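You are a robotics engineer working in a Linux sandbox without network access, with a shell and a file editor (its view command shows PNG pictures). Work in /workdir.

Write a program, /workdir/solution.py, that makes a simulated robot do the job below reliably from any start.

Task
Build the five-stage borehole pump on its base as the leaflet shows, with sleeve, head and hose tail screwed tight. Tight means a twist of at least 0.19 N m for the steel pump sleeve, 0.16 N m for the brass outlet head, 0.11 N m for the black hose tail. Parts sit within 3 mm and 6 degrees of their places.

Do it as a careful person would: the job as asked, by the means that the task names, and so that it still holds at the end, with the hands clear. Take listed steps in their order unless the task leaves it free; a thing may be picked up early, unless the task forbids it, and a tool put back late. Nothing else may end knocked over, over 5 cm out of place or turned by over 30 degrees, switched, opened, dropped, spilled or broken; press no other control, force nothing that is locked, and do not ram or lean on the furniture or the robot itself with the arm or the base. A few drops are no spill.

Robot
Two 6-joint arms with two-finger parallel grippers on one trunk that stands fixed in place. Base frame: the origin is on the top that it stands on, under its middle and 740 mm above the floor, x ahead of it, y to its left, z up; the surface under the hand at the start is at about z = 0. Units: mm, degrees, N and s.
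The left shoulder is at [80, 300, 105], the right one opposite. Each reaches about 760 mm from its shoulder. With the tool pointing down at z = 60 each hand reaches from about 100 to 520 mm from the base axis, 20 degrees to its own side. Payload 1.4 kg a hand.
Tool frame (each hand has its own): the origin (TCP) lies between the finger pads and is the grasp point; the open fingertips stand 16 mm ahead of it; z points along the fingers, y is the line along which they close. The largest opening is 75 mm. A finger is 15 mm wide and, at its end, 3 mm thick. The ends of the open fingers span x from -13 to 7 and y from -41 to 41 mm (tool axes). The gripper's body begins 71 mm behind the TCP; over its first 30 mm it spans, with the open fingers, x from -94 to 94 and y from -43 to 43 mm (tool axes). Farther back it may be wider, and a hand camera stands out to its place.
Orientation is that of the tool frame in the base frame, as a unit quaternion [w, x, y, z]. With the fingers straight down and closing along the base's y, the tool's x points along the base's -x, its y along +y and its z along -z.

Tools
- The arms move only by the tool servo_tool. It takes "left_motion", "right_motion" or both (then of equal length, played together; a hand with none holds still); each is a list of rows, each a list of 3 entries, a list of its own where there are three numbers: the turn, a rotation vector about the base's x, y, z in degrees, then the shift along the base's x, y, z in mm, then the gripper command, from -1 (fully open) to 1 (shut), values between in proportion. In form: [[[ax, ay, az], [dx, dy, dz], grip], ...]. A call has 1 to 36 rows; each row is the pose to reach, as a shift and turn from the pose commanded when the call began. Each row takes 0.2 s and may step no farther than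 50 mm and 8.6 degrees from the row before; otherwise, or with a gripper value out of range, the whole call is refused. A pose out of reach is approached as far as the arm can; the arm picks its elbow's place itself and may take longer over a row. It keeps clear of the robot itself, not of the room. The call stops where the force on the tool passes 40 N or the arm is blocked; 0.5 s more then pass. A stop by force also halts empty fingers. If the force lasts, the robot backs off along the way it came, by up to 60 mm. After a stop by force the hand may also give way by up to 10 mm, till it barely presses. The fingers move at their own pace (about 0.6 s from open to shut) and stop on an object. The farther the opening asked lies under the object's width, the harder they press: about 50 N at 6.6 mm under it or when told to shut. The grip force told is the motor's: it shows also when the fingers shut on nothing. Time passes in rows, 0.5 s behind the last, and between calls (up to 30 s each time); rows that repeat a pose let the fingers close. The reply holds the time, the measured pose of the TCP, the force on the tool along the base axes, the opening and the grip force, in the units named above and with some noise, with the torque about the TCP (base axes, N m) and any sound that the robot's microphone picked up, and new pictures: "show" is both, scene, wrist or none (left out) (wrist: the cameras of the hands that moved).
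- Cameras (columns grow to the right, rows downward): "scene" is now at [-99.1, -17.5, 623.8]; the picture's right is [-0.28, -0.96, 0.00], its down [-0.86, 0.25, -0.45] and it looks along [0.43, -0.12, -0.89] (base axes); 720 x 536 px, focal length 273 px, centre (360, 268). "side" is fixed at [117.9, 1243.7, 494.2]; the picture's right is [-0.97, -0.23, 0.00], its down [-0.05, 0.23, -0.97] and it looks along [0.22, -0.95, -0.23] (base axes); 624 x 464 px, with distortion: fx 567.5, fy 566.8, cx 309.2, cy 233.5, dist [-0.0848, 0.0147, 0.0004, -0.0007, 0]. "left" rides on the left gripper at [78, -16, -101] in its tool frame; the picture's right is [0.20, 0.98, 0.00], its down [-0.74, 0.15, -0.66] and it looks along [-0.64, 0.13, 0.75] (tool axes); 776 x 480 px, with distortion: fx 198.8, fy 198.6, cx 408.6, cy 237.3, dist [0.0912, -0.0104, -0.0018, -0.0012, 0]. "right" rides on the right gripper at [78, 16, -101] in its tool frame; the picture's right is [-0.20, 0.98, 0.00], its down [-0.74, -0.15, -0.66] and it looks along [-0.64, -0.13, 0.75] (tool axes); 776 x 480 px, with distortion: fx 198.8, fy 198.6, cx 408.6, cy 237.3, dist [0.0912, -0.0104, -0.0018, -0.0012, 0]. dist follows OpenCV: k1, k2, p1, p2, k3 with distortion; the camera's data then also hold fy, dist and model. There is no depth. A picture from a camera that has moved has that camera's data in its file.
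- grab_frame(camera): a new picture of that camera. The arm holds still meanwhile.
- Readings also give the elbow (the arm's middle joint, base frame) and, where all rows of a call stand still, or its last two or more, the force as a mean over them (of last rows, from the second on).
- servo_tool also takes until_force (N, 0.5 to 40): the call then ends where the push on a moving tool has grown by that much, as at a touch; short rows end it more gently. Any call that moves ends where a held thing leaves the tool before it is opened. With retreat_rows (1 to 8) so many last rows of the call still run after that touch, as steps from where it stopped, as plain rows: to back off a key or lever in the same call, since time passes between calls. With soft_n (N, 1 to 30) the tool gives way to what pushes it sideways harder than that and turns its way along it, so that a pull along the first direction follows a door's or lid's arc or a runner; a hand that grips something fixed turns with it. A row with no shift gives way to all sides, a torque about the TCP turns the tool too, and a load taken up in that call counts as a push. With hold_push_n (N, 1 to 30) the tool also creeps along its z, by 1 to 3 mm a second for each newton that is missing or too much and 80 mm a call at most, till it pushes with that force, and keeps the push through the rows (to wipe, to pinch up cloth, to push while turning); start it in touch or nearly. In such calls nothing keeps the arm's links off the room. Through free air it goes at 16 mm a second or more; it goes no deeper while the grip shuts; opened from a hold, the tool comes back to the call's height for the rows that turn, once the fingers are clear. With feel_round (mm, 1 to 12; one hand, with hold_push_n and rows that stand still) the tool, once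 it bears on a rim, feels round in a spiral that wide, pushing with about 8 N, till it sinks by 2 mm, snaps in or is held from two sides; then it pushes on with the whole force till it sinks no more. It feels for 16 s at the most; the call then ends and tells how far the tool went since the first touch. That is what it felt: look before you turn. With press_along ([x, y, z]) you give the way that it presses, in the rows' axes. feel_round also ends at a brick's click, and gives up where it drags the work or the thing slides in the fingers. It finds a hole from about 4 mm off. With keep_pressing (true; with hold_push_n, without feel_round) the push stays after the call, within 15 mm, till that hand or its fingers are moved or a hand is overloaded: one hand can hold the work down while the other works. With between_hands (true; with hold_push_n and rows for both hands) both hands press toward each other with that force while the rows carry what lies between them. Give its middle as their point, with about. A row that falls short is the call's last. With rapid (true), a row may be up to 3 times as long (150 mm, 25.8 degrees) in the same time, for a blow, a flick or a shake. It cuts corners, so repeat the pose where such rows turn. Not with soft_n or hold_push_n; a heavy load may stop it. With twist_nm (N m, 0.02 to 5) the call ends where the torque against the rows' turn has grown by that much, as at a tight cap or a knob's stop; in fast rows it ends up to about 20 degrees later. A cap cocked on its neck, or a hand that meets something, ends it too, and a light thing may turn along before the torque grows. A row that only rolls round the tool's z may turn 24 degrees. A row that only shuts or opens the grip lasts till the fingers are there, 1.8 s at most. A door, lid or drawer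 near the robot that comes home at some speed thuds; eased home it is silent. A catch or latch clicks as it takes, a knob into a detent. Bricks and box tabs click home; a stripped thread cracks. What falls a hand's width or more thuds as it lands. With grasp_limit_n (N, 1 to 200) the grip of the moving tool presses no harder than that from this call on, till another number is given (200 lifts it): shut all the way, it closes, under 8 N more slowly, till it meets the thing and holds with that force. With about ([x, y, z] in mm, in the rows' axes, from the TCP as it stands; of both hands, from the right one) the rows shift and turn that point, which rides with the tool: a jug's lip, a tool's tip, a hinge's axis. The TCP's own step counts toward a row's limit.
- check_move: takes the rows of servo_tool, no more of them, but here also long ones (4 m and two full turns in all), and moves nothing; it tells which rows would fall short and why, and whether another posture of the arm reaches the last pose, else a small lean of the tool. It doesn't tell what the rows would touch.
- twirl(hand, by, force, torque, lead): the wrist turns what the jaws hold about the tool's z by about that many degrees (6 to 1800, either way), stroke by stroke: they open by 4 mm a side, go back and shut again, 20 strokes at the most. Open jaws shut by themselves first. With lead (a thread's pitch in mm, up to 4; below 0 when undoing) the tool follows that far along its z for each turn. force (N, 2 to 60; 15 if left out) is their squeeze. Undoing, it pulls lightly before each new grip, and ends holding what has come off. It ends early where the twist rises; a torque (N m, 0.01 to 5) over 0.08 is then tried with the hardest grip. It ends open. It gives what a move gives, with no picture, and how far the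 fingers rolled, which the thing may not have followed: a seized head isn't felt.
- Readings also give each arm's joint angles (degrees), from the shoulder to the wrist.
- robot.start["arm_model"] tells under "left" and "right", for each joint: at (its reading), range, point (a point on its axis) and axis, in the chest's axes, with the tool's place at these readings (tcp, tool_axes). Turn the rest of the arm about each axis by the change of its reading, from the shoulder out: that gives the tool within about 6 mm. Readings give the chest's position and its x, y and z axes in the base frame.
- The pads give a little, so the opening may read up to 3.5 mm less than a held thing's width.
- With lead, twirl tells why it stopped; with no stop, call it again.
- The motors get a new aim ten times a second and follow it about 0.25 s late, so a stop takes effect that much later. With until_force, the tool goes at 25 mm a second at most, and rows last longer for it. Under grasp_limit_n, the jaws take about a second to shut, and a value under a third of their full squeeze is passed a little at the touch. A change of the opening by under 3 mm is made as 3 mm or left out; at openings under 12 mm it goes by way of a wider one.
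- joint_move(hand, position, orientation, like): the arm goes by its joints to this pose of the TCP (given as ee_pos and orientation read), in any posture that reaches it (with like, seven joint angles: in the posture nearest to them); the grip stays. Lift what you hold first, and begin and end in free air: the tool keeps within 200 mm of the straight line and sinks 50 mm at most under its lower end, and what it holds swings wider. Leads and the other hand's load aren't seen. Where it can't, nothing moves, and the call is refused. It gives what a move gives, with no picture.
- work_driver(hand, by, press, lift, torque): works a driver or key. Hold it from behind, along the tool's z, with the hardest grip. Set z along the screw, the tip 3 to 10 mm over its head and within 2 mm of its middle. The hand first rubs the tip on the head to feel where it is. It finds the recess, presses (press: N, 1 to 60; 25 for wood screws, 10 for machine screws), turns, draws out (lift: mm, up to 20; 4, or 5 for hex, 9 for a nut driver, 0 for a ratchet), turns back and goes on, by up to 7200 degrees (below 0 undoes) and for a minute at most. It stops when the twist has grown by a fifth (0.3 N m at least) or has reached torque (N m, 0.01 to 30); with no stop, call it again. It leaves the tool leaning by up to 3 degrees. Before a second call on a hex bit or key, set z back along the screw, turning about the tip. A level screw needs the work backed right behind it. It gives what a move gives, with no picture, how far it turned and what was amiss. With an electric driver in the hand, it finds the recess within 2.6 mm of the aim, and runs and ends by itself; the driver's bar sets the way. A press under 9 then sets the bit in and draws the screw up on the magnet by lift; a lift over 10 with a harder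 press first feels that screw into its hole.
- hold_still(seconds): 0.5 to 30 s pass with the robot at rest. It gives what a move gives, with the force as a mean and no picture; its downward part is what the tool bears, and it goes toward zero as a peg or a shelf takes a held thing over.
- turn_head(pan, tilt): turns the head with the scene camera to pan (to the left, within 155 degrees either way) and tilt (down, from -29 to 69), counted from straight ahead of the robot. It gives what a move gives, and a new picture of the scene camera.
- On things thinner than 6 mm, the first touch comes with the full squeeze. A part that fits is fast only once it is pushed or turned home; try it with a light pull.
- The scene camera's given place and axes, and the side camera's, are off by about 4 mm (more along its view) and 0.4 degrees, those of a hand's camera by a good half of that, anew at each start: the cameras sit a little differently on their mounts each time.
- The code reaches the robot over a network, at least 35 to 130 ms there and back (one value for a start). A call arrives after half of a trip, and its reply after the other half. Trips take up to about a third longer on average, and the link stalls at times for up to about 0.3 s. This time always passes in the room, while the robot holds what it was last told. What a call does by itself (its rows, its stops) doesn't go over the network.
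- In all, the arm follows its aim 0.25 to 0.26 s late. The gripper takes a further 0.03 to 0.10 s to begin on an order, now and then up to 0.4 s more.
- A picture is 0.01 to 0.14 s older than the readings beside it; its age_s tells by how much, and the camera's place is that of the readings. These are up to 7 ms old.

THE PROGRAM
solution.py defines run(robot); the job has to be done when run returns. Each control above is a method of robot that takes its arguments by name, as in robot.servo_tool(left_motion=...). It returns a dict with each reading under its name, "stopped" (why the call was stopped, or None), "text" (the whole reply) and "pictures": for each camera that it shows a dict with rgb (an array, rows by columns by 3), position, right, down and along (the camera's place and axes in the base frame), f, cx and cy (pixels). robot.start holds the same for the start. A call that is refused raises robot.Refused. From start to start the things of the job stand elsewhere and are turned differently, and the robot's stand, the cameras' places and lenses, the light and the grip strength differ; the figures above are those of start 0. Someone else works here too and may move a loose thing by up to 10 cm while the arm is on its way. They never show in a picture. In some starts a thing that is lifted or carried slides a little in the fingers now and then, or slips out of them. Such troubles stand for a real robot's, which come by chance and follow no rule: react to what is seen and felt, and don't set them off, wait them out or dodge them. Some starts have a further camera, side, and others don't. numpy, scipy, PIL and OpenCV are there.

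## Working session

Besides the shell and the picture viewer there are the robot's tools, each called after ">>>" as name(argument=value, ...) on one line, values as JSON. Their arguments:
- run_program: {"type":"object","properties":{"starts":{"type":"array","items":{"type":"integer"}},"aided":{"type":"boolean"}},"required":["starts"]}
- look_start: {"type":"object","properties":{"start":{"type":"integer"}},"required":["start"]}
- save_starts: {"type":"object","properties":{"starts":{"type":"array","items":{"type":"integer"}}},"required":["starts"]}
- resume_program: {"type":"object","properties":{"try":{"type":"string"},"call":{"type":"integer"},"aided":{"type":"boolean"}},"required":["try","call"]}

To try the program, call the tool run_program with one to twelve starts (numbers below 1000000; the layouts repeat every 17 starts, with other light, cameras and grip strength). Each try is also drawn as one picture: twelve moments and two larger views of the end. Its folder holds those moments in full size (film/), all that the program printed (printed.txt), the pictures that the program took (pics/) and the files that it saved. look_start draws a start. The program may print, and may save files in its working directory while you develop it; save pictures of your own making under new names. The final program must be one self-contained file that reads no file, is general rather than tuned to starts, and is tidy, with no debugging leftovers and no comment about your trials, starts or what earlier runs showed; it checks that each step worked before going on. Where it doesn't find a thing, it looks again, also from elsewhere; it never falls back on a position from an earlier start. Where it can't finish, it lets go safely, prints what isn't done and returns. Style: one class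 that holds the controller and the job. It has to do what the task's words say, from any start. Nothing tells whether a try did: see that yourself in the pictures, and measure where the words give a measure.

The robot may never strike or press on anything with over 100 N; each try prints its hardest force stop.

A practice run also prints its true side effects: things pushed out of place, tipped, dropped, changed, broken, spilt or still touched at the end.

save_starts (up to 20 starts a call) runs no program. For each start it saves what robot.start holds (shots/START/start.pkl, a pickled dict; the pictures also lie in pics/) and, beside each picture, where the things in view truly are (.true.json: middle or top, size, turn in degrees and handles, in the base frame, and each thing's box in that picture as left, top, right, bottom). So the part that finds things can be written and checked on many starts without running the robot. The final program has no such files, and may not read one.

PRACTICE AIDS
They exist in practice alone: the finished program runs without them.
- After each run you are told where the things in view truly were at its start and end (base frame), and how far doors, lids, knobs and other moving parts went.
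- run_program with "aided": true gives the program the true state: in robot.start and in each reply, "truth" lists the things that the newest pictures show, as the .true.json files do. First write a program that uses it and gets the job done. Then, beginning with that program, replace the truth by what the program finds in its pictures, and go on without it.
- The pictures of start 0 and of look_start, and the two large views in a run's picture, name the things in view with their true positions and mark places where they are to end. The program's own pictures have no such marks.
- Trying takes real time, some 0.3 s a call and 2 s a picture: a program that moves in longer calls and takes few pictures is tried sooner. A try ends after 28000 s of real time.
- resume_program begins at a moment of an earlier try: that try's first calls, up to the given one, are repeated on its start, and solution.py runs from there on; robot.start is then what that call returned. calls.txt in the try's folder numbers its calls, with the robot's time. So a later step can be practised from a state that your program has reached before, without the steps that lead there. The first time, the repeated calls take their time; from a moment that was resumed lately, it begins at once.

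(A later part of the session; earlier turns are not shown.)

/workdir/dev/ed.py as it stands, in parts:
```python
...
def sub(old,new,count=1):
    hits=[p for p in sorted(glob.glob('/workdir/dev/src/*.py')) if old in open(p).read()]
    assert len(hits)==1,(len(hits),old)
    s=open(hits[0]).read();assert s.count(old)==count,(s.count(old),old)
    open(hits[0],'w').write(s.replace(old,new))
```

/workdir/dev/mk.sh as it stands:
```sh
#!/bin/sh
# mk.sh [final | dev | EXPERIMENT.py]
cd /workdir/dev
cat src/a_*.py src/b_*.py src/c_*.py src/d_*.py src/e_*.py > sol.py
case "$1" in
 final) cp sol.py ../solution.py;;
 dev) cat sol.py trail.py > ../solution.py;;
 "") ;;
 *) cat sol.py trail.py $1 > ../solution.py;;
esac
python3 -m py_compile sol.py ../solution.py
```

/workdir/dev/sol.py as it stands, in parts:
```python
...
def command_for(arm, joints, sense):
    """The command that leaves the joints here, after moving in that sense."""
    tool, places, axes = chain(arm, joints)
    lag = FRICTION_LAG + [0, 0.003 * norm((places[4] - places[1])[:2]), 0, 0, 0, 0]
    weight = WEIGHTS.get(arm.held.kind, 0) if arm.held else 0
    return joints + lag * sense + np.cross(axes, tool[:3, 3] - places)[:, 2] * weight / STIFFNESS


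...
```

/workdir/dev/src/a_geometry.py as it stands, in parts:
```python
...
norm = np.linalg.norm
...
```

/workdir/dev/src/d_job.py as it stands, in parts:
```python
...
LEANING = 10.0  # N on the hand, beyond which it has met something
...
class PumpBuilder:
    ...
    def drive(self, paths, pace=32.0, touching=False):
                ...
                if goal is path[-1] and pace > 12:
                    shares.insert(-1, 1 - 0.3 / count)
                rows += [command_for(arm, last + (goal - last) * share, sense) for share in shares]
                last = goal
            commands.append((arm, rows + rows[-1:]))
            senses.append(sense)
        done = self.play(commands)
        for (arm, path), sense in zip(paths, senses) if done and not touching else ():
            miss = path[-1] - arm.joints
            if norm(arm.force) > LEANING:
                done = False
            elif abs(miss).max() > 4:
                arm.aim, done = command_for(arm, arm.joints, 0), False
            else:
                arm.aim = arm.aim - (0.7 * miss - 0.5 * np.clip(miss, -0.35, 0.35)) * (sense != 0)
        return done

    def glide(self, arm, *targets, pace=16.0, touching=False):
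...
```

```bash
cd /workdir/dev; cat src/e_job.py | tail -n +291; diff -r old/src_9 src
```

```text
            raise RuntimeError("the hand can't get to it")
        seen = find(self.look(arm), self.mark(level), gate, [3, 3, 3, 0.5, 0.5, 0.01], tries=8)
        if seen.score > 0.3:
            arm.local = arm.local + (gate - seen.frame)[:3, 3]
        arm.grip = jaws(opening)
        self.glide(arm, tool, pace=10)

    def arc(self, arm, grip, level, first, last, **options):
        turns = np.linspace(first, last, int(abs(last - first) / 6) + 2)[1:]
        return self.glide(arm, *[self.over_base(arm, level, turn) @ grip for turn in turns], **options)

    def twist(self, arm):
        """The torque about the pump's axis with which the part resists being screwed on."""
        return arm.moment[2] + np.cross(tool_at(arm)[:3, 3] - self.base[:3, 3], arm.force)[2] / 1000

    def recentre(self, arm, grip):
        """Corrects the arm by its hold: with the fingers shut on the part, the pump's axis lies midway between them."""
        tool = tool_at(arm)
        across = unit(tool[:3, 1] * [1, 1, 0])
        arm.local = arm.local - 0.7 * across * (across @ (tool @ inv(grip) - self.base)[:3, 3])

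    def take_hold(self, arm, grip, level, swing, width, squeeze):
        """Swings the open hand to the start of a stroke and grips the part."""
        self.arc(arm, grip, level, self.swing(arm), swing, pace=35)
        self.settle(arm, self.over_base(arm, level, swing) @ grip)
        self.set_jaws(arm, 0, grasp_limit_n=squeeze)
        if abs(arm.opening - width) > 7:
            raise RuntimeError("the fingers miss it")
        self.recentre(arm, grip)

    def stroke(self, arm, grip, level, swing, goal, step):
        """Turns the gripped part on, in short steps once it resists. Returns how far, and the greatest twist."""
        at, most = swing, 0.0
        while at > -swing and most < goal:
            last, at = at, max(at - step, -swing)
            self.arc(arm, grip, level, last, at, pace=30, touching=True)
            if self.twist(arm) > 0.14:
                self.play([(arm, [arm.aim] * 5)])
                most = max(most, self.twist(arm))
                step = 6 if most > 0.14 else step
        return swing - at, most

    def screw(self, kind):
        """Turns the part down stroke by stroke, till two holds in a row meet a twist well over that asked for.

        Returns the arm and the turns made, which are None if the part just spun, or rubbed without coming to a stop.
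        """
        _, width, squeeze, tight = THREADS[kind]
        goal, opening = 2 * tight + 0.1, min(width + 22, FULL_OPENING)
        self.park()
        arm, grip, swing = self.stroke_plan(kind)
        self.reach_round(arm, grip, swing, opening)
        turns, rubbed, firm, twist = 0.0, 0.0, 0, 0.0
        while firm < 2 and turns < THREAD_TURNS + 2 and rubbed < 180:
            level = SEATS[kind] + RUNS[kind] * max(1 - turns / THREAD_TURNS, 0)
            self.take_hold(arm, grip, level, swing, width, HARDEST if 0.14 < twist < goal else squeeze)
            step = 6 if twist > 0.14 else 20 if turns > 1.5 else 34
            turned, twist = self.stroke(arm, grip, level, swing, goal, step)
            turns, rubbed = turns + turned / 360, rubbed + turned * (twist > 0.14)
            firm = firm + 1 if twist > goal else 0
            if twist < 0.14:
                self.recentre(arm, grip)
            self.set_jaws(arm, opening)
        self.set_jaws(arm, FULL_OPENING, grasp_limit_n=HARDEST)
        self.back_off(arm)
        return arm, turns if firm >= 2 and rubbed < 180 else None

    def unscrew(self, kind):
        """Turns the part back, at the end under a light pull, till it comes free. Returns the arm that holds it."""
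        self.park()
        arm, grip, swing = self.stroke_plan(kind, SHAFT_TOP + 15 - SEATS[kind])
        self.reach_round(arm, grip, -swing, FULL_OPENING)
        for turns in np.arange(0, THREAD_TURNS + 2, swing / 180):
            level = SEATS[kind] + RUNS[kind] * min(turns / THREAD_TURNS, 1)
            late = turns > THREAD_TURNS - 0.6
            self.take_hold(arm, grip, level, -swing, THREADS[kind][1], HARDEST)
            frame = squared(inv(tool_at(arm)) @ self.over_base(arm, level, self.swing(arm)))
            self.arc(arm, grip, level + 18 * late, -swing, swing, pace=20, touching=True)
            if late:
                self.glide(arm, self.over_base(arm, level + 38, 0.6 * swing) @ grip, pace=6, touching=True)
            if (tool_at(arm) @ frame)[2, 3] > level + 16 and arm.opening > THREADS[kind][1] - 5:
                arm.held = SimpleNamespace(kind=kind, width=arm.opening, frame=frame)
                return arm
            self.set_jaws(arm, FULL_OPENING)
        raise RuntimeError("it doesn't come off")

    # ------------------------------------------------------------ the steps

    def prepare(self):
        """Finds the base and calibrates both arms on it."""
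        if self.base is None:
            self.drive([(arm, [PARKED]) for arm in self.arms])
            for arm in self.arms:
                self.find_fingers(arm)
        for pan, tilt in ((0, 54), (15, 60), (-15, 48)):
            if self.base is None:
                self.call("turn_head", pan=pan, tilt=tilt)
                view = self.look()
                self.base, (self.backdrop, self.furniture) = find_base(view), find_furniture(view)
        if self.base is None:
            raise RuntimeError("the pump's base is nowhere to be seen")
        self.survey()
        for arm in self.arms:
            self.learn_arm(arm)
        if not self.prepared():
            raise RuntimeError("a hand's camera doesn't find the base")

    def prepared(self):
        return all(len(arm.sights) > 1 for arm in self.arms)

    def add(self, kind, seat):
        """Fits the next part and looks at the result. If it doesn't sit right, it is taken off again."""
        rest, part = seat + RUNS.get(kind, 0), None
        if not self.in_doubt:
            part = self.inspect(kind, rest, self.fit_part(self.fetch(kind, seat), rest))
        if not self.sits(part, rest):
            self.park()
            part = self.inspect(kind, rest)
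        if part is None:
            self.in_doubt = False
        elif self.sits(part, rest) or not self.take_off(part, seat):
            self.built.append((kind, rest))
            self.misses, self.last_seen, self.failures, self.in_doubt = [], [], [], False

    def take_off(self, part, seat):
        """Moves a part that doesn't sit right to the bench. False if its thread holds it after all.

        Only one end of the sleeve takes the head's thread; in the other the head drops onto the rim or just spins.
        """
        kind = part.kind
        sunk = part.frame[2, 3] < seat + 1.2 and tilt_of(part.frame) < 4
        self.parts.append(part)
        self.park()
        way = self.easiest(self.grasps(part, self.fitters(kind, seat)) or self.grasps(part, self.movers(part)))
        if way is None or not self.pick(way):
            self.parts = [other for other in self.parts if not self.at_pump(other.frame)]
            if way and way.stuck and kind in THREADS and tilt_of(part.frame) < 4:
                return False
            raise RuntimeError("it sits badly and can't be taken off")
        self.reversed = kind == "head" and bool(sunk or self.spins > 1)
        self.set_down(way.arm, self.fitters(kind, seat))
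        self.doubt_top()
        return True

    def tighten(self, kind):
        """Screws the uppermost part home. Unless it took its full turns, its height is checked by sight."""
        arm, turns = self.screw(kind)
        self.built.pop()
        self.in_doubt = True
        self.spins = self.spins + 1 if turns is None else 0
        if turns is None:
            if part := self.inspect(kind, SEATS[kind] + RUNS[kind], [arm]):
                self.take_off(part, SEATS[kind])
            raise RuntimeError("its thread doesn't take")
        if turns < THREAD_TURNS - 0.5 and not self.sits(self.inspect(kind, SEATS[kind], [arm]), SEATS[kind]):
            raise RuntimeError("it binds before it is home")
        self.built.append((kind, SEATS[kind]))
        self.in_doubt = False

    def turn_sleeve_over(self):
        """Lifts the sleeve off, squared by sight so that it leaves the spider behind, to refit it the other way up."""
        arm = self.unscrew("sleeve")
        self.built.pop()
        self.reversed, self.spins, self.in_doubt = False, 0, True
        eyes = self.watchers(arm, self.top())
        for level in (105, 135, 155):
            self.centre(arm, eyes, level)
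        if not self.draw_off(arm):
            raise RuntimeError("the sleeve sticks on the stages")
        self.park(self.other(arm))
        arm.held.frame = squared(arm.held.frame @ end_for_end("sleeve"))
        self.top_end = np.zeros(3)
        self.set_down(arm, self.fitters("sleeve", SEATS["sleeve"]))
        self.doubt_top()

    def doubt_top(self):
        """Has a part that lies loose on top checked again, after a fall or after another was lifted off over it."""
        self.fell = False
        if self.built[-1][0] in LOOSE_ON_TOP:
            self.dropped.add(self.built.pop()[0])
            self.in_doubt = True

    def recover(self):
        """Empties the hands safely and takes them clear."""
        for arm in self.arms:
            if arm.held:
                self.set_jaws(arm, 0)
        for arm in sorted(self.arms, key=lambda arm: arm.held is not None):
            near = self.base is not None and self.at_pump(tool_at(arm))
            if arm.held and not near:
                self.set_down(arm)
            elif arm.held and self.draw_off(arm):
                self.set_down(arm)
                self.doubt_top()
            else:
                arm.held = None
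                self.set_jaws(arm, FULL_OPENING, grasp_limit_n=HARDEST)
                if near:
                    self.back_off(arm)
            self.park(arm)
        self.misses = []

    def unscrewed(self):
        """The uppermost part, if it has yet to be screwed tight."""
        kind, z = self.built[-1]
        return kind if kind in THREADS and z > SEATS[kind] else None

    def advance(self):
        """Does the next thing that the pump needs."""
        if not self.prepared():
            self.prepare()
        elif self.unscrewed():
            self.tighten(self.unscrewed())
        elif self.fell and not self.in_doubt:
            self.doubt_top()
        elif self.reversed and not self.in_doubt:
            self.turn_sleeve_over()
        else:
            self.add(*self.remaining()[0])

    def build(self):
        trouble, tries, best = None, 0, 0
        while (self.remaining() or self.unscrewed()) and tries < 30:
            tries, best = 0 if len(self.built) > best else tries + 1, max(best, len(self.built))
            try:
                if trouble:
                    self.recover()
                trouble = None
                self.advance()
            except RuntimeError as error:
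                trouble, tries = error, tries + 2
        for _ in range(3):
            with suppress(RuntimeError):
                self.recover()
                break
        undone = [f"screw the {self.unscrewed()} tight"] * bool(self.unscrewed())
        undone += [f"fit the {kind}" for kind, _ in self.remaining()]
        reason = trouble or "it doesn't sit right"
        print(f"Not done: {', '.join(undone)} ({reason})." if undone else "The pump is built.")


def run(robot):
    PumpBuilder(robot).build()
diff -r old/src_9/d_job.py src/d_job.py
35,37c35,38
< # Joint moves that lift the hand, as a way round what stands on the bench.
< DETOURS = np.array([(0, 0, 0, 0, 0, 0), (0, -7, 0, 0, 0, 0), (0, -15, 0, 0, 0, 0), (0, -25, 20, 0, 0, 0),
<                     (0, -28, 0, 0, 0, 0), (0, -45, 25, 0, 0, 0)], float)
---
> LEANING = 10.0  # N on the hand, beyond which it has met something
> # Moves of the first three joints that lift the hand, as a way round what stands on the bench.
> DETOURS = np.array([(0, 0, 0), (0, -7, 0), (0, -15, 0), (0, -25, 20), (0, -28, 0), (0, -45, 25),
>                     (0, -7, -20), (12, -7, 0), (-12, -7, 0)]) @ np.eye(3, 6)
184c185,187
<             if abs(miss).max() > 4:
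---
>             if norm(arm.force) > LEANING:
>                 done = False
>             elif abs(miss).max() > 4:
203a207,210
>     def ease(self, arm, **options):
>         """Takes the strain off the joints where they stand."""
>         self.play([(arm, [command_for(arm, arm.joints, 0)] * (5 if options else 3))], **options)
> 
205d211
<         """Eases the joints where they stand and moves the fingers."""
207c213
<         self.play([(arm, [command_for(arm, arm.joints, 0)] * (5 if options else 3))], **options)
---
>         self.ease(arm, **options)
230c236
<         points = arm_points(arm, joints, arm.opening if opening is None else opening)
---
>         points = arm_points(arm, joints, opening or (arm.opening if arm.held else FULL_OPENING))
236c242,245
<         """The shortest of a few ways to the goal that keeps clear of everything, or else the one that does so best."""
---
>         """The shortest of a few ways to the goal that keeps clear of everything, or else the one that does so best.
> 
>         Returns its waypoints and about how much room it lacks.
>         """
238a248
>         tighter_first = 1 if ends[0][1] < ends[1][1] else -1
246c256
<             for joints in (joints for leg in steps for joints in leg):
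---
>             for joints in [joints for leg in steps for joints in leg][::tighter_first]:
255c265
<         return path or [goal]
---
>         return path or [goal], least ** 0.25
258,259c268,275
<         """Moves to the goal, going on once more if the arm falls short. False if it doesn't get there."""
<         return any(self.drive([(arm, self.route(arm, goal))]) for _ in range(2))
---
>         """Moves to the goal, going on once more if the arm falls short in free air. False if it doesn't get there."""
>         for _ in range(2):
>             if self.drive([(arm, self.route(arm, goal)[0])]):
>                 return True
>             if norm(arm.force) > LEANING:
>                 self.ease(arm)
>                 break
>         return False
465c481
<                 room = min(self.room(arm, joints, obstacles, opening) for joints in (low, high))
---
>                 room = min(self.room(arm, low, obstacles, opening), self.room(arm, high, obstacles, FULL_OPENING))
475c491
<         """The easiest grasp, with a liking for parts that the pump will be in the way of as it grows."""
---
>         """The easiest grasp with a clear way to it, with a liking for parts that the growing pump will hide."""
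480c496,500
<         return min(ways, key=cost, default=None)
---
>         best, least = None, np.inf
>         for way in sorted(ways, key=cost)[:15]:
>             if cost(way) < least and (total := cost(way) + 2 * self.route(way.arm, way.high)[1]) < least:
>                 best, least = way, total
>         return best
```

```bash
cd /workdir/dev; python3 - <<'EOF'
from ed import sub
sub("src/d_job.py", """            miss = path[-1] - arm.joints
            if norm(arm.force) > LEANING:
                done = False
            elif abs(miss).max() > 4:
                arm.aim, done = command_for(arm, arm.joints, 0), False
            else:
                arm.aim = arm.aim - (0.7 * miss - 0.5 * np.clip(miss, -0.35, 0.35)) * (sense != 0)
        return done
""", """            miss = path[-1] - arm.joints
            arrived = abs(miss).max() <= 4
            if norm(arm.force) <= LEANING:
                sag = (0.7 * miss - 0.5 * np.clip(miss, -0.35, 0.35)) * (sense != 0)
                arm.aim = arm.aim - sag if arrived else command_for(arm, arm.joints, 0)
            done &= bool(arrived)
        return done
""")
EOF
cat ed.py; sh mk.sh; python3 lint.py; cat trail.py; cat src/a_geometry.py | head -60
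```

```text
import glob
def sub(old,new,count=1):
    hits=[p for p in sorted(glob.glob('/workdir/dev/src/*.py')) if old in open(p).read()]
    assert len(hits)==1,(len(hits),old)
    s=open(hits[0]).read();assert s.count(old)==count,(s.count(old),old)
    open(hits[0],'w').write(s.replace(old,new))
lines 1950 long []
unused method __init__
unused run
[(1946, 'print(f"Not done: {\', \'.join(undone)} ({reason})." if undone else "The pump is built.")')]

# ======================= practice only =======================
import pickle,time,sys,traceback,copy,os,glob
np.set_printoptions(precision=1,suppress=True,linewidth=220)
KIND={'strainer ring':'strainer','orange stage impeller':'impeller','grey diffuser':'diffuser','white bearing spider':'spider','red check valve':'valve','steel pump sleeve':'sleeve','brass outlet head':'head','black hose tail':'tail'}
LOG=dict(views=[],finds=[],calls=[],marks=[],first=0)
_find=find
def find(view,model,prior,slack,turns=(np.zeros(3),),tries=4):
    r=_find(view,model,prior,slack,turns,tries)
    if hasattr(view,'no'):
        LOG['finds'].append(dict(view=view.no,frame=view.frame.copy(),hidden=cv2.imencode('.png',view.hidden)[1],model=model,prior=prior.copy(),slack=slack,turns=turns,tries=tries,res=copy.copy(r)))
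    return r
class Spy:
    def __init__(s,robot): s.r=robot;s.start=robot.start;s.n=0;s.truth=None;s.clock=robot.start.get('clock',0);s.Refused=robot.Refused
    def __getattr__(s,name):
        def f(**k):
            o=getattr(s.r,name)(**k);s.n+=1;s.last=o;s.clock=o.get('clock',s.clock)
            if o.get('truth') is not None and o.get('pictures'): s.truth=o['truth']
            LOG['calls'].append((name,k,{a:b for a,b in o.items() if a not in('pictures','text')}))
            if o.get('stopped'): print('   STOPPED',s.n,o['stopped'][:110])
            if o.get('heard'): print('   HEARD',s.n,o.get('heard'))
            return o
        return f
class Dev(PumpBuilder):
    def look(s,arm=None):
        v=super().look(arm);v.no=len(LOG['views']);v.cam=arm.name if arm else 'scene'
        LOG['views'].append(dict(png=cv2.imencode('.jpg',v.rgb.astype(np.uint8),[1,97,cv2.IMWRITE_JPEG_SAMPLING_FACTOR,cv2.IMWRITE_JPEG_SAMPLING_FACTOR_444])[1],cam=v.cam,call=s.robot.n,frame=v.frame.copy(),focal=v.focal,centre=v.centre,dist=v.dist,hidden=cv2.imencode('.png',v.hidden)[1],truth=s.robot.truth,built=list(s.built),base=s.base))
        return v
    def say(s,*a): print(f'[{s.robot.n} {s.robot.clock:.0f}s v{len(LOG["views"])-1} f{len(LOG["finds"])-1}]',*a,flush=True)
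    def where(s,arm):
        p=s.part_at(arm) if arm.held else tool_at(arm);R=rot(-UP*s.facing(arm))
        return f"{arm.name[0]} {R@(p[:3,3]-s.base[:3,3])} tilt {np.degrees(R@p[:3,2])[:2] if arm.held else ''} F {R@arm.force} o {arm.opening}"
    def true(s,kind=None,near=30):
        T=[t for t in s.robot.truth or [] if norm(np.array(t['centre'][:2])-s.base[:2,3])<near and (kind is None or KIND.get(t['name'])==kind)]
        return ' '.join(f"TRUE {KIND.get(t['name'],t['name'])[:4]} {t['centre'][:2]} {t['foot_top_z']} y{t['yaw']} t{t['tilt']}" for t in sorted(T,key=lambda t:t['foot_top_z'][1])[-1:])
    def truly(s,kind,spot):
        T=[t for t in s.robot.truth or [] if KIND.get(t['name'])==kind]
        t=min(T,key=lambda t:norm(np.array(t['centre'][:2])-spot[:2]),default=None)
        return t and f"TRUE {t['centre']} y{t['yaw']} t{t['tilt']}"
    def keep(s):
        pickle.dump(({k:v for k,v in s.__dict__.items() if k!='robot'},s.robot.n),open(f'state_{s.robot.n}_{s.robot.clock:.2f}.pkl','wb'))
    def dump(s): pickle.dump(LOG,open('log.pkl','wb'))
def run(robot):
    sys.stdout=open('out.txt','w',buffering=1)
    if 'arm_model' in robot.start and robot.start.get('clock',0)<1: d=Dev(Spy(robot))
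    else:
        d=Dev.__new__(Dev);d.robot=Spy(robot);no=os.getcwd().split('start')[-1].split('_')[0]
        f=min(glob.glob(f'/workdir/runs/*_start{no}/state_*_*.pkl'),key=lambda f:abs(float(f[:-4].split('_')[-1])-robot.start['clock']))
        st,n=pickle.load(open(f,'rb'));d.spins=0;d.last_seen=[];d.fell=False;d.__dict__.update(st);d.robot.n=LOG['first']=n;print('resumed',f,robot.start['clock'])
    t=time.time();c=time.process_time()
    try: experiment(d) if 'experiment' in globals() else d.build()
    except Exception: print(traceback.format_exc())
    finally: d.dump();print('sim',round(d.robot.clock),'real',round(time.time()-t),'cpu',round(time.process_time()-c))
def traced(name,after=None,before=None):
    f=getattr(PumpBuilder,name)
    def g(s,*a,**k):
        if before: before(s,*a,**k)
        r=f(s,*a,**k)
        if after: after(s,r,*a,**k)
        return r
    setattr(Dev,name,g)
def _advance(s):
    s.keep()
    s.say('=====',len(s.built)-2,s.unscrewed() and 'tighten' or s.remaining()[0][0],'DOUBT'*s.in_doubt,'REVERSED'*bool(s.reversed))
    try: PumpBuilder.advance(s)
    except RuntimeError as e: s.say('TROUBLE',e);s.dump();raise
Dev.advance=_advance
def _part(p): return f'{p.kind} {middle(p.kind,p.frame).round()} t{tilt_of(p.frame):.0f} b{bearing(p.frame[:3,2]):.0f} s{p.score:.2f}' if p else 'None'
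traced('glide',lambda s,r,arm,*a,**k: (not r and s.say('GLIDE FAILED',sys._getframe(2).f_code.co_name), k.get('touching') and getattr(s,'verbose',0) and s.say('    glide',s.where(arm))))
traced('travel',lambda s,r,arm,*a: not r and s.say('TRAVEL FAILED',sys._getframe(2).f_code.co_name))
traced('prepare',lambda s,r: s.say([(len(a.sights),a.offsets.round(1)) for a in s.arms],len(s.parts)))
traced('sight',lambda s,r,arm,*a: arm.held.kind in('head','tail') and s.say('   sight',s.where(arm),s.true(arm.held.kind)))
traced('pick',lambda s,r,way: r or s.say('PICK FAILED',way.arm.opening,'stuck'*way.stuck),lambda s,way: s.say(' pick',way.arm.name[0],f"h{np.degrees(np.arctan2(-way.grip[2,0]*way.end[2,2],-way.grip[2,2]*way.end[2,2])):.0f} c{way.cost:.0f}",_part(way.part)))
traced('locate',lambda s,r,arm,part,slack: (r is None or r.score<.5 or part.kind in s.dropped and slack>5) and s.say('  LOCATE',_part(r),s.truly(part.kind,middle(part.kind,part.frame))))
traced('set_down',lambda s,r,arm,*a: s.say(' SET DOWN',_part(s.parts[-1])))
traced('survey',lambda s,r,arm=None: arm and s.say(' HAND SURVEY',arm.name,len(s.parts)))
def _enter(s,arm,eyes,rim,rest): s.n0=s.robot.n
traced('enter',lambda s,r,arm,eyes,rim,depth: s.say(f'  enter {r} calls {s.robot.n-s.n0} rim {rim:.1f}',s.where(arm)),_enter)
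traced('lower',lambda s,r,arm,seat,*a: r or s.say(f'  LOWER FAILED {seat:.1f}',s.where(arm)))
traced('draw_off',lambda s,r,arm: s.say('  draw_off',r,s.where(arm)))
traced('inspect',lambda s,r,kind,rest,eyes=(): s.say('  inspect' if eyes else '  INSPECT',r and offset(r.frame,s.base@pose(UP*rest))[:5],r and round(r.score,2),s.true(kind)))
traced('stroke',lambda s,r,arm,grip,*a: s.say(f'   stroke {r[0]:.0f} tw {r[1]:.2f}',(tool_at(arm)@inv(grip))[:3,3]-s.base[:3,3]))
traced('take_hold',lambda s,r,arm,grip,level,swing,*a: swing<0 and s.say('   undo hold',(tool_at(arm)@inv(grip))[:3,3]-s.base[:3,3],arm.opening))
traced('screw',lambda s,r,kind: s.say('  screwed',kind,r[0].name,r[1]))
traced('unscrew',lambda s,r,kind: s.say('  unscrewed',s.where(r)))
traced('make_room',lambda s,r,part: s.say(' MAKE ROOM for',_part(part),'by',_part(r and r.part)))
traced('study',lambda s,r,part: s.say(' STUDY',_part(part),'->',r and _part(s.parts[-1])))
"""Builds the five-stage borehole pump with two arms, by model-based vision and gentle pushes."""
from contextlib import suppress
from functools import lru_cache
from itertools import islice, product
from types import SimpleNamespace

import cv2
import numpy as np
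from scipy.optimize import least_squares
from scipy.spatial import cKDTree
from scipy.spatial.transform import Rotation

# ---------------------------------------------------------------- frames (mm, degrees)

UP = np.array([0.0, 0.0, 1.0])
inv = np.linalg.inv
norm = np.linalg.norm


def unit(vector):
    return vector / np.maximum(norm(vector, axis=-1, keepdims=True), 1e-9)


def rot(degrees):
    return cv2.Rodrigues(np.radians(np.asarray(degrees, float)))[0]


def rotvec(matrix):
    return np.degrees(Rotation.from_matrix(matrix[:3, :3]).as_rotvec())


def pose(place=(0, 0, 0), axes=np.eye(3)):
    frame = np.eye(4)
    frame[:3, :3], frame[:3, 3] = axes, place
    return frame


def spun(degrees):
    return pose(axes=rot(UP * degrees))


def apply(frame, points):
    return np.asarray(points) @ frame[:3, :3].T + frame[:3, 3]


def nudged(frame, step):
    return pose(frame[:3, 3] + step[:3], rot(step[3:]) @ frame[:3, :3])


def offset(frame, start):
    """The shift and turn that nudge start onto frame."""
    return np.r_[frame[:3, 3] - start[:3, 3], rotvec(frame[:3, :3] @ start[:3, :3].T)]


def bearing(vector):
    return np.degrees(np.arctan2(vector[1], vector[0]))


def heading(degrees):
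    return rot(UP * degrees)[:, 0]Traceback (most recent call last):
  File "<stdin>", line 2, in <module>
  File "/workdir/dev/ed.py", line 4, in sub
    assert len(hits)==1,(len(hits),old)
           ^^^^^^^^^^^^
AssertionError: (0, 'src/d_job.py')
```

```bash
cd /workdir/dev; python3 - <<'EOF'
from ed import sub
sub("""            miss = path[-1] - arm.joints
            if norm(arm.force) > LEANING:
                done = False
            elif abs(miss).max() > 4:
                arm.aim, done = command_for(arm, arm.joints, 0), False
            else:
                arm.aim = arm.aim - (0.7 * miss - 0.5 * np.clip(miss, -0.35, 0.35)) * (sense != 0)
        return done
""", """            miss = path[-1] - arm.joints
            arrived = bool(abs(miss).max() <= 4)
            if norm(arm.force) <= LEANING:
                sag = (0.7 * miss - 0.5 * np.clip(miss, -0.35, 0.35)) * (sense != 0)
                arm.aim = arm.aim - sag if arrived else command_for(arm, arm.joints, 0)
            done &= arrived
        return done
""")
EOF
sh mk.sh; python3 lint.py; tail -n +61 src/a_geometry.py
```

```text
lines 1949 long []
unused method __init__
unused run
[(1945, 'print(f"Not done: {\', \'.join(undone)} ({reason})." if undone else "The pump is built.")')]


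def leaning(pitch):
    """Tool axes with the fingers down, tipped toward x by pitch."""
    return rot([0, -pitch, 0]) @ np.diag([-1.0, 1, -1])


def box(xs, ys, zs):
    return np.array([(x, y, z) for x in xs for y in ys for z in zs], float)


# ---------------------------------------------------------------- the parts

# Sections of the turned parts: radius, height, and whether that corner shows as an edge
# (1: always, 0: where it forms the silhouette, -1: never).
PROFILES = {
    "base": ((0, 7.6, 0), (40, 7.6, 0), (40, 21.5, 0), (32, 21.6, 1), (32, 30.9, 1), (26, 30.9, 0),
             (26, 57.7, 0), (26.6, 57.7, 1), (26.6, 68.5, 0), (26.5, 70.4, 1), (0, 70.4, 0)),
    "shaft": ((0, 0, 0), (5.6, 0, 0), (5.6, 92.6, 0), (3.95, 94.6, 0), (3.95, 106.9, 1), (0, 106.9, 0)),
    "strainer": ((28.4, 0, 0), (30, 0, 1), (30, 30, 1), (28.2, 30, 1)),
    "impeller": ((5.8, 0, 0), (20, 0.8, 0), (21, 0.8, 1), (21, 8.6, 1), (10.7, 8.6, 1), (10.7, 4, 0), (8.5, 4, 0),
                 (8.5, 17.7, 1), (6.1, 18.8, 0), (5.4, 18.8, 0)),
    "diffuser": ((24.7, 0, 0), (27, 0, 1), (27, 17.5, 1), (25.4, 19, 0), (23.4, 19, 0), (23.4, 17, 0),
                 (11.5, 17, 0), (11.5, 19, 0), (9, 19, 1), (9, 12.7, 0), (24.5, 12.7, 0)),
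    "spider": ((22.3, 0, -1), (27, 0, 1), (27, 10.7, 0), (26, 11.9, 0), (22, 11.9, 1)),
    "sleeve": ((28, 0, 1), (30, 0, 1), (30, 127, 1), (28, 127, 1)),
    "head": ((8, 0, 0), (25.9, 0, 0), (27.2, 1.3, 0), (27.2, 9.4, 0), (30, 9.4, 1), (30, 18.9, 1), (21.1, 27, 1),
             (16.7, 27, 0), (16.7, 37, 0), (15.7, 38, 0), (14.3, 38, 1), (14.3, 27, 0), (8, 27, 0)),
    "valve": ((0, 0, 0), (12, 0, 0), (12.9, 3.7, 1), (12.8, 5.7, 0), (5.9, 5.7, 0), (5.9, 24.6, 0), (4.6, 26, 0),
              (0, 26, 0)),
    "tail": ((17, 0, 0), (21.1, 0, 1), (21.1, 11.8, 0), (19.9, 11.8, 0), (19.9, 14.6, 0), (10.5, 18.3, 0),
             (10.5, 22, 0), (12.1, 22, 0), (10.9, 30, 0), (12, 30, -1), (10.9, 38, 0), (12, 38, -1), (10.1, 46, 0),
             (7.8, 46, 0), (7.8, 14, 0), (17, 11, 0)),
}

# Brightness, redness and yellowness against the bench's wood: lowest, highest, share of the outline.
COLOURS = {
    "strainer": ((-1.0, -0.15, -0.18), (0.4, -0.03, -0.05), 0.55),
    "impeller": ((-2, 0.27, 0.3), (1, 0.8, 2.2), 0.8),
    "diffuser": ((-0.8, -0.25, -0.29), (0.25, -0.13, -0.17), 0.75),
    "diffuser, close up": ((-1.3, -0.25, -0.29), (0.25, -0.06, -0.09), 0.75),
    "spider": ((0.2, -0.2, -0.2), (1, -0.07, -0.06), 0.45),
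    "sleeve": ((-0.7, -0.19, -0.21), (0.9, -0.04, -0.05), 0.65),
    "head": ((-1.1, -0.1, 0.2), (0.8, 0.22, 1.2), 0.75),
    "valve": ((-1.2, 0.55, -0.12), (0.3, 1.4, 0.25), 0.7),
    "tail": ((-1.8, -0.2, -0.25), (-0.55, -0.04, -0.08), 0.75),
    "wood": ((-0.6, -0.04, -0.04), (0.35, 0.04, 0.04), 1),
}

WEIGHTS = {"strainer": 0.5, "sleeve": 2.0, "head": 4.0}  # N

# The tilts, other than upright, at which a part can come to rest and look different.
TILTS = {"strainer": (90,), "impeller": (90, 144, 180), "diffuser": (90, 180), "spider": (90, 180), "sleeve": (90,),
         "head": (90, 126, 180), "valve": (108,), "tail": (90, 108, 180)}

SHAFT_FOOT = 70.4
SHAFT_TOP = 177.3
BARE_BASE = (("base", 0), ("shaft", SHAFT_FOOT))


def height(kind):
    return max(z for _, z, _ in PROFILES[kind])


def radius(kind):
    return max(r for r, _, _ in PROFILES[kind])


def middle(kind, frame):
    return apply(frame, UP * height(kind) / 2)


def tilt_of(frame):
    return np.degrees(np.arccos(np.clip(frame[2, 2], -1, 1)))


def rims(kind, frame):
    turn = np.linspace(0, 2 * np.pi, 24, endpoint=False)
    return apply(frame, [np.c_[r * np.cos(turn), r * np.sin(turn), 0 * turn + z] for r, z, _ in PROFILES[kind]])


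def resting(kind, spot, tilt=0, toward=0):
    """The frame of a part that touches the bench with its middle over the spot and its top tipped toward a bearing."""
    frame = pose(axes=rot(UP * toward) @ rot([0, tilt, 0])) @ pose(-UP * height(kind) / 2)
    return pose((*spot[:2], -rims(kind, frame)[..., 2].min())) @ frame


def lies(kind):
    """The tilts and bearings at which a part can lie; the sleeve looks the same from both ends."""
    bearings = range(0, 180, 10) if kind == "sleeve" else range(0, 360, 15)
    return [(0, 0)] + [(tilt, toward) for tilt in TILTS[kind] for toward in (bearings if tilt < 180 else [0])]


@lru_cache(None)
def section(kind):
    """The part's section as a mask of 0.1 mm cells, a little shrunk."""
    corners = np.array(PROFILES[kind])[:, :2]
    grid = np.zeros((int(height(kind) * 10) + 41, int(radius(kind) * 10) + 21), np.uint8)
    cv2.fillPoly(grid, [np.round(corners * 10 + [0, 20]).astype(np.int32)], 1)
    return cv2.erode(grid, np.ones((5, 5), np.uint8))


def covered(kind, points, eye):
    """Which of the points the part hides from the eye, all in the part's frame."""
    grid = section(kind)
    ray = unit(eye - points)
    half = np.array([grid.shape[1], grid.shape[1], grid.shape[0] / 2]) / 10
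    slabs = (np.array([-half, half])[:, None] + UP * (half[2] - 2) - points) / np.where(abs(ray) < 1e-6, 1e-6, ray)
    near = np.maximum(slabs.min(0).max(1), 0)
    far = np.minimum(slabs.max(0).min(1), norm(eye - points, axis=1))
    steps = (near[:, None] + (far - near)[:, None] * np.linspace(0, 1, 80) ** 1.3).astype(np.float32)
    x, y, z = (10 * points.T).astype(np.float32)[..., None] + steps * (10 * ray.T).astype(np.float32)[..., None]
    return cv2.remap(grid, np.sqrt(x * x + y * y), z + 20, cv2.INTER_NEAREST).any(1) & (far > near)


def strokes(corners, spacing):
    """Points along a polyline, each followed by its tangent."""
    corners, rows = np.array(corners, float), []
    for first, last in zip(corners, corners[1:]):
        count = max(1, int(norm(last - first) / spacing))
        share = (np.arange(count)[:, None] + 0.5) / count
        rows.append(np.c_[first + share * (last - first), unit(last - first) + 0 * share])
    return np.vstack(rows)


def circle(centre, size, spacing, start=0.0):
    turn = start + np.linspace(0, 2 * np.pi, max(8, int(2 * np.pi * size / spacing)), endpoint=False)
    out = np.c_[np.cos(turn), np.sin(turn), 0 * turn]
    return np.c_[centre + size * out, np.cross(UP, out)]


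def outline(kind, eye, spacing):
    """Points and tangents of a part's rims and flanks, as seen from the eye."""
    profile, rows = PROFILES[kind], []
    toward, away = np.arctan2(eye[1], eye[0]), max(np.hypot(eye[0], eye[1]), 1e-6)
    for (r, z, shows), (r2, z2, _) in zip(profile, profile[1:]):
        grazing = (r + (r2 - r) * (eye[2] - z) / (z2 - z)) / away if z2 - z > 2.5 and r > 0 else 2
        for side in (-1, 1) if abs(grazing) < 1 else ():
            out = heading(np.degrees(toward + side * np.arccos(grazing)))
            rows.append(strokes([out * r + UP * z, out * r2 + UP * z2], spacing))
    corners = np.array(profile)[:, :2]
    for (r, z, shows), before, after in zip(profile, np.roll(corners, 1, 0), np.roll(corners, -1, 0)):
        (dr, dz), (dr2, dz2) = (r, z) - before, after - (r, z)
        if shows > 0 or shows == 0 and r > 0 and dr * dz2 > dz * dr2:
            ring = circle(UP * z, r, spacing, toward)
            out, up = ring[:, :2] @ eye[:2] / r - r, eye[2] - z
            rows.append(ring if shows else ring[(out * dz - up * dr) * (out * dz2 - up * dr2) < 0])
    if kind == "base":
        rows += plate_outline(eye, spacing)
    return np.vstack(rows)


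def plate_outline(eye, spacing):
    """The base's square plate with its label and four washers."""
    label = [(-52, 37.2, 7.5), (-44.5, 37.2, 7.5), (-44.5, -37.2, 7.5), (-52, -37.2, 7.5)]
    rows = [strokes(label + label[:1], spacing)]
    square = np.array([(1, 1, 0), (-1, 1, 0), (-1, -1, 0), (1, -1, 0)])
    for first, last in zip(square, np.roll(square, -1, 0)):
        level = UP * (0 if (first + last) @ eye / 2 > 57.5 else 7.5)
        rows.append(strokes([first * 57.5 + level, last * 57.5 + level], spacing))
        centre = first * 48 + UP * 8
        washer = circle(centre, 7.05, spacing)
        rows.append(washer[(washer[:, :2] - centre[:2]) @ unit((eye - centre)[:2]) > -2])
    return rows


def shape(shown, hiding=()):
    """An edge model of parts on one axis, each given as (kind, height of its foot)."""
    return SimpleNamespace(shown=tuple(shown), hiding=tuple(shown) + tuple(hiding), fixed=None)


def lone(kind):
    return shape([(kind, 0)])


def edges(model, view, frame):
    """The model's visible edge points and their tangents, in its own frame."""
    if model.fixed is not None:
        return model.fixed
    eye = apply(inv(frame), view.frame[:3, 3])
    spacing = 2 * norm(eye) / view.focal[0]
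    rows = np.vstack([outline(kind, eye - UP * z, spacing) + [0, 0, z, 0, 0, 0] for kind, z in model.shown])
    seen = np.ones(len(rows), bool)
    for kind, z in model.hiding:
        seen &= ~covered(kind, rows[:, :3] - UP * z, eye - UP * z)
    return rows[seen]
```

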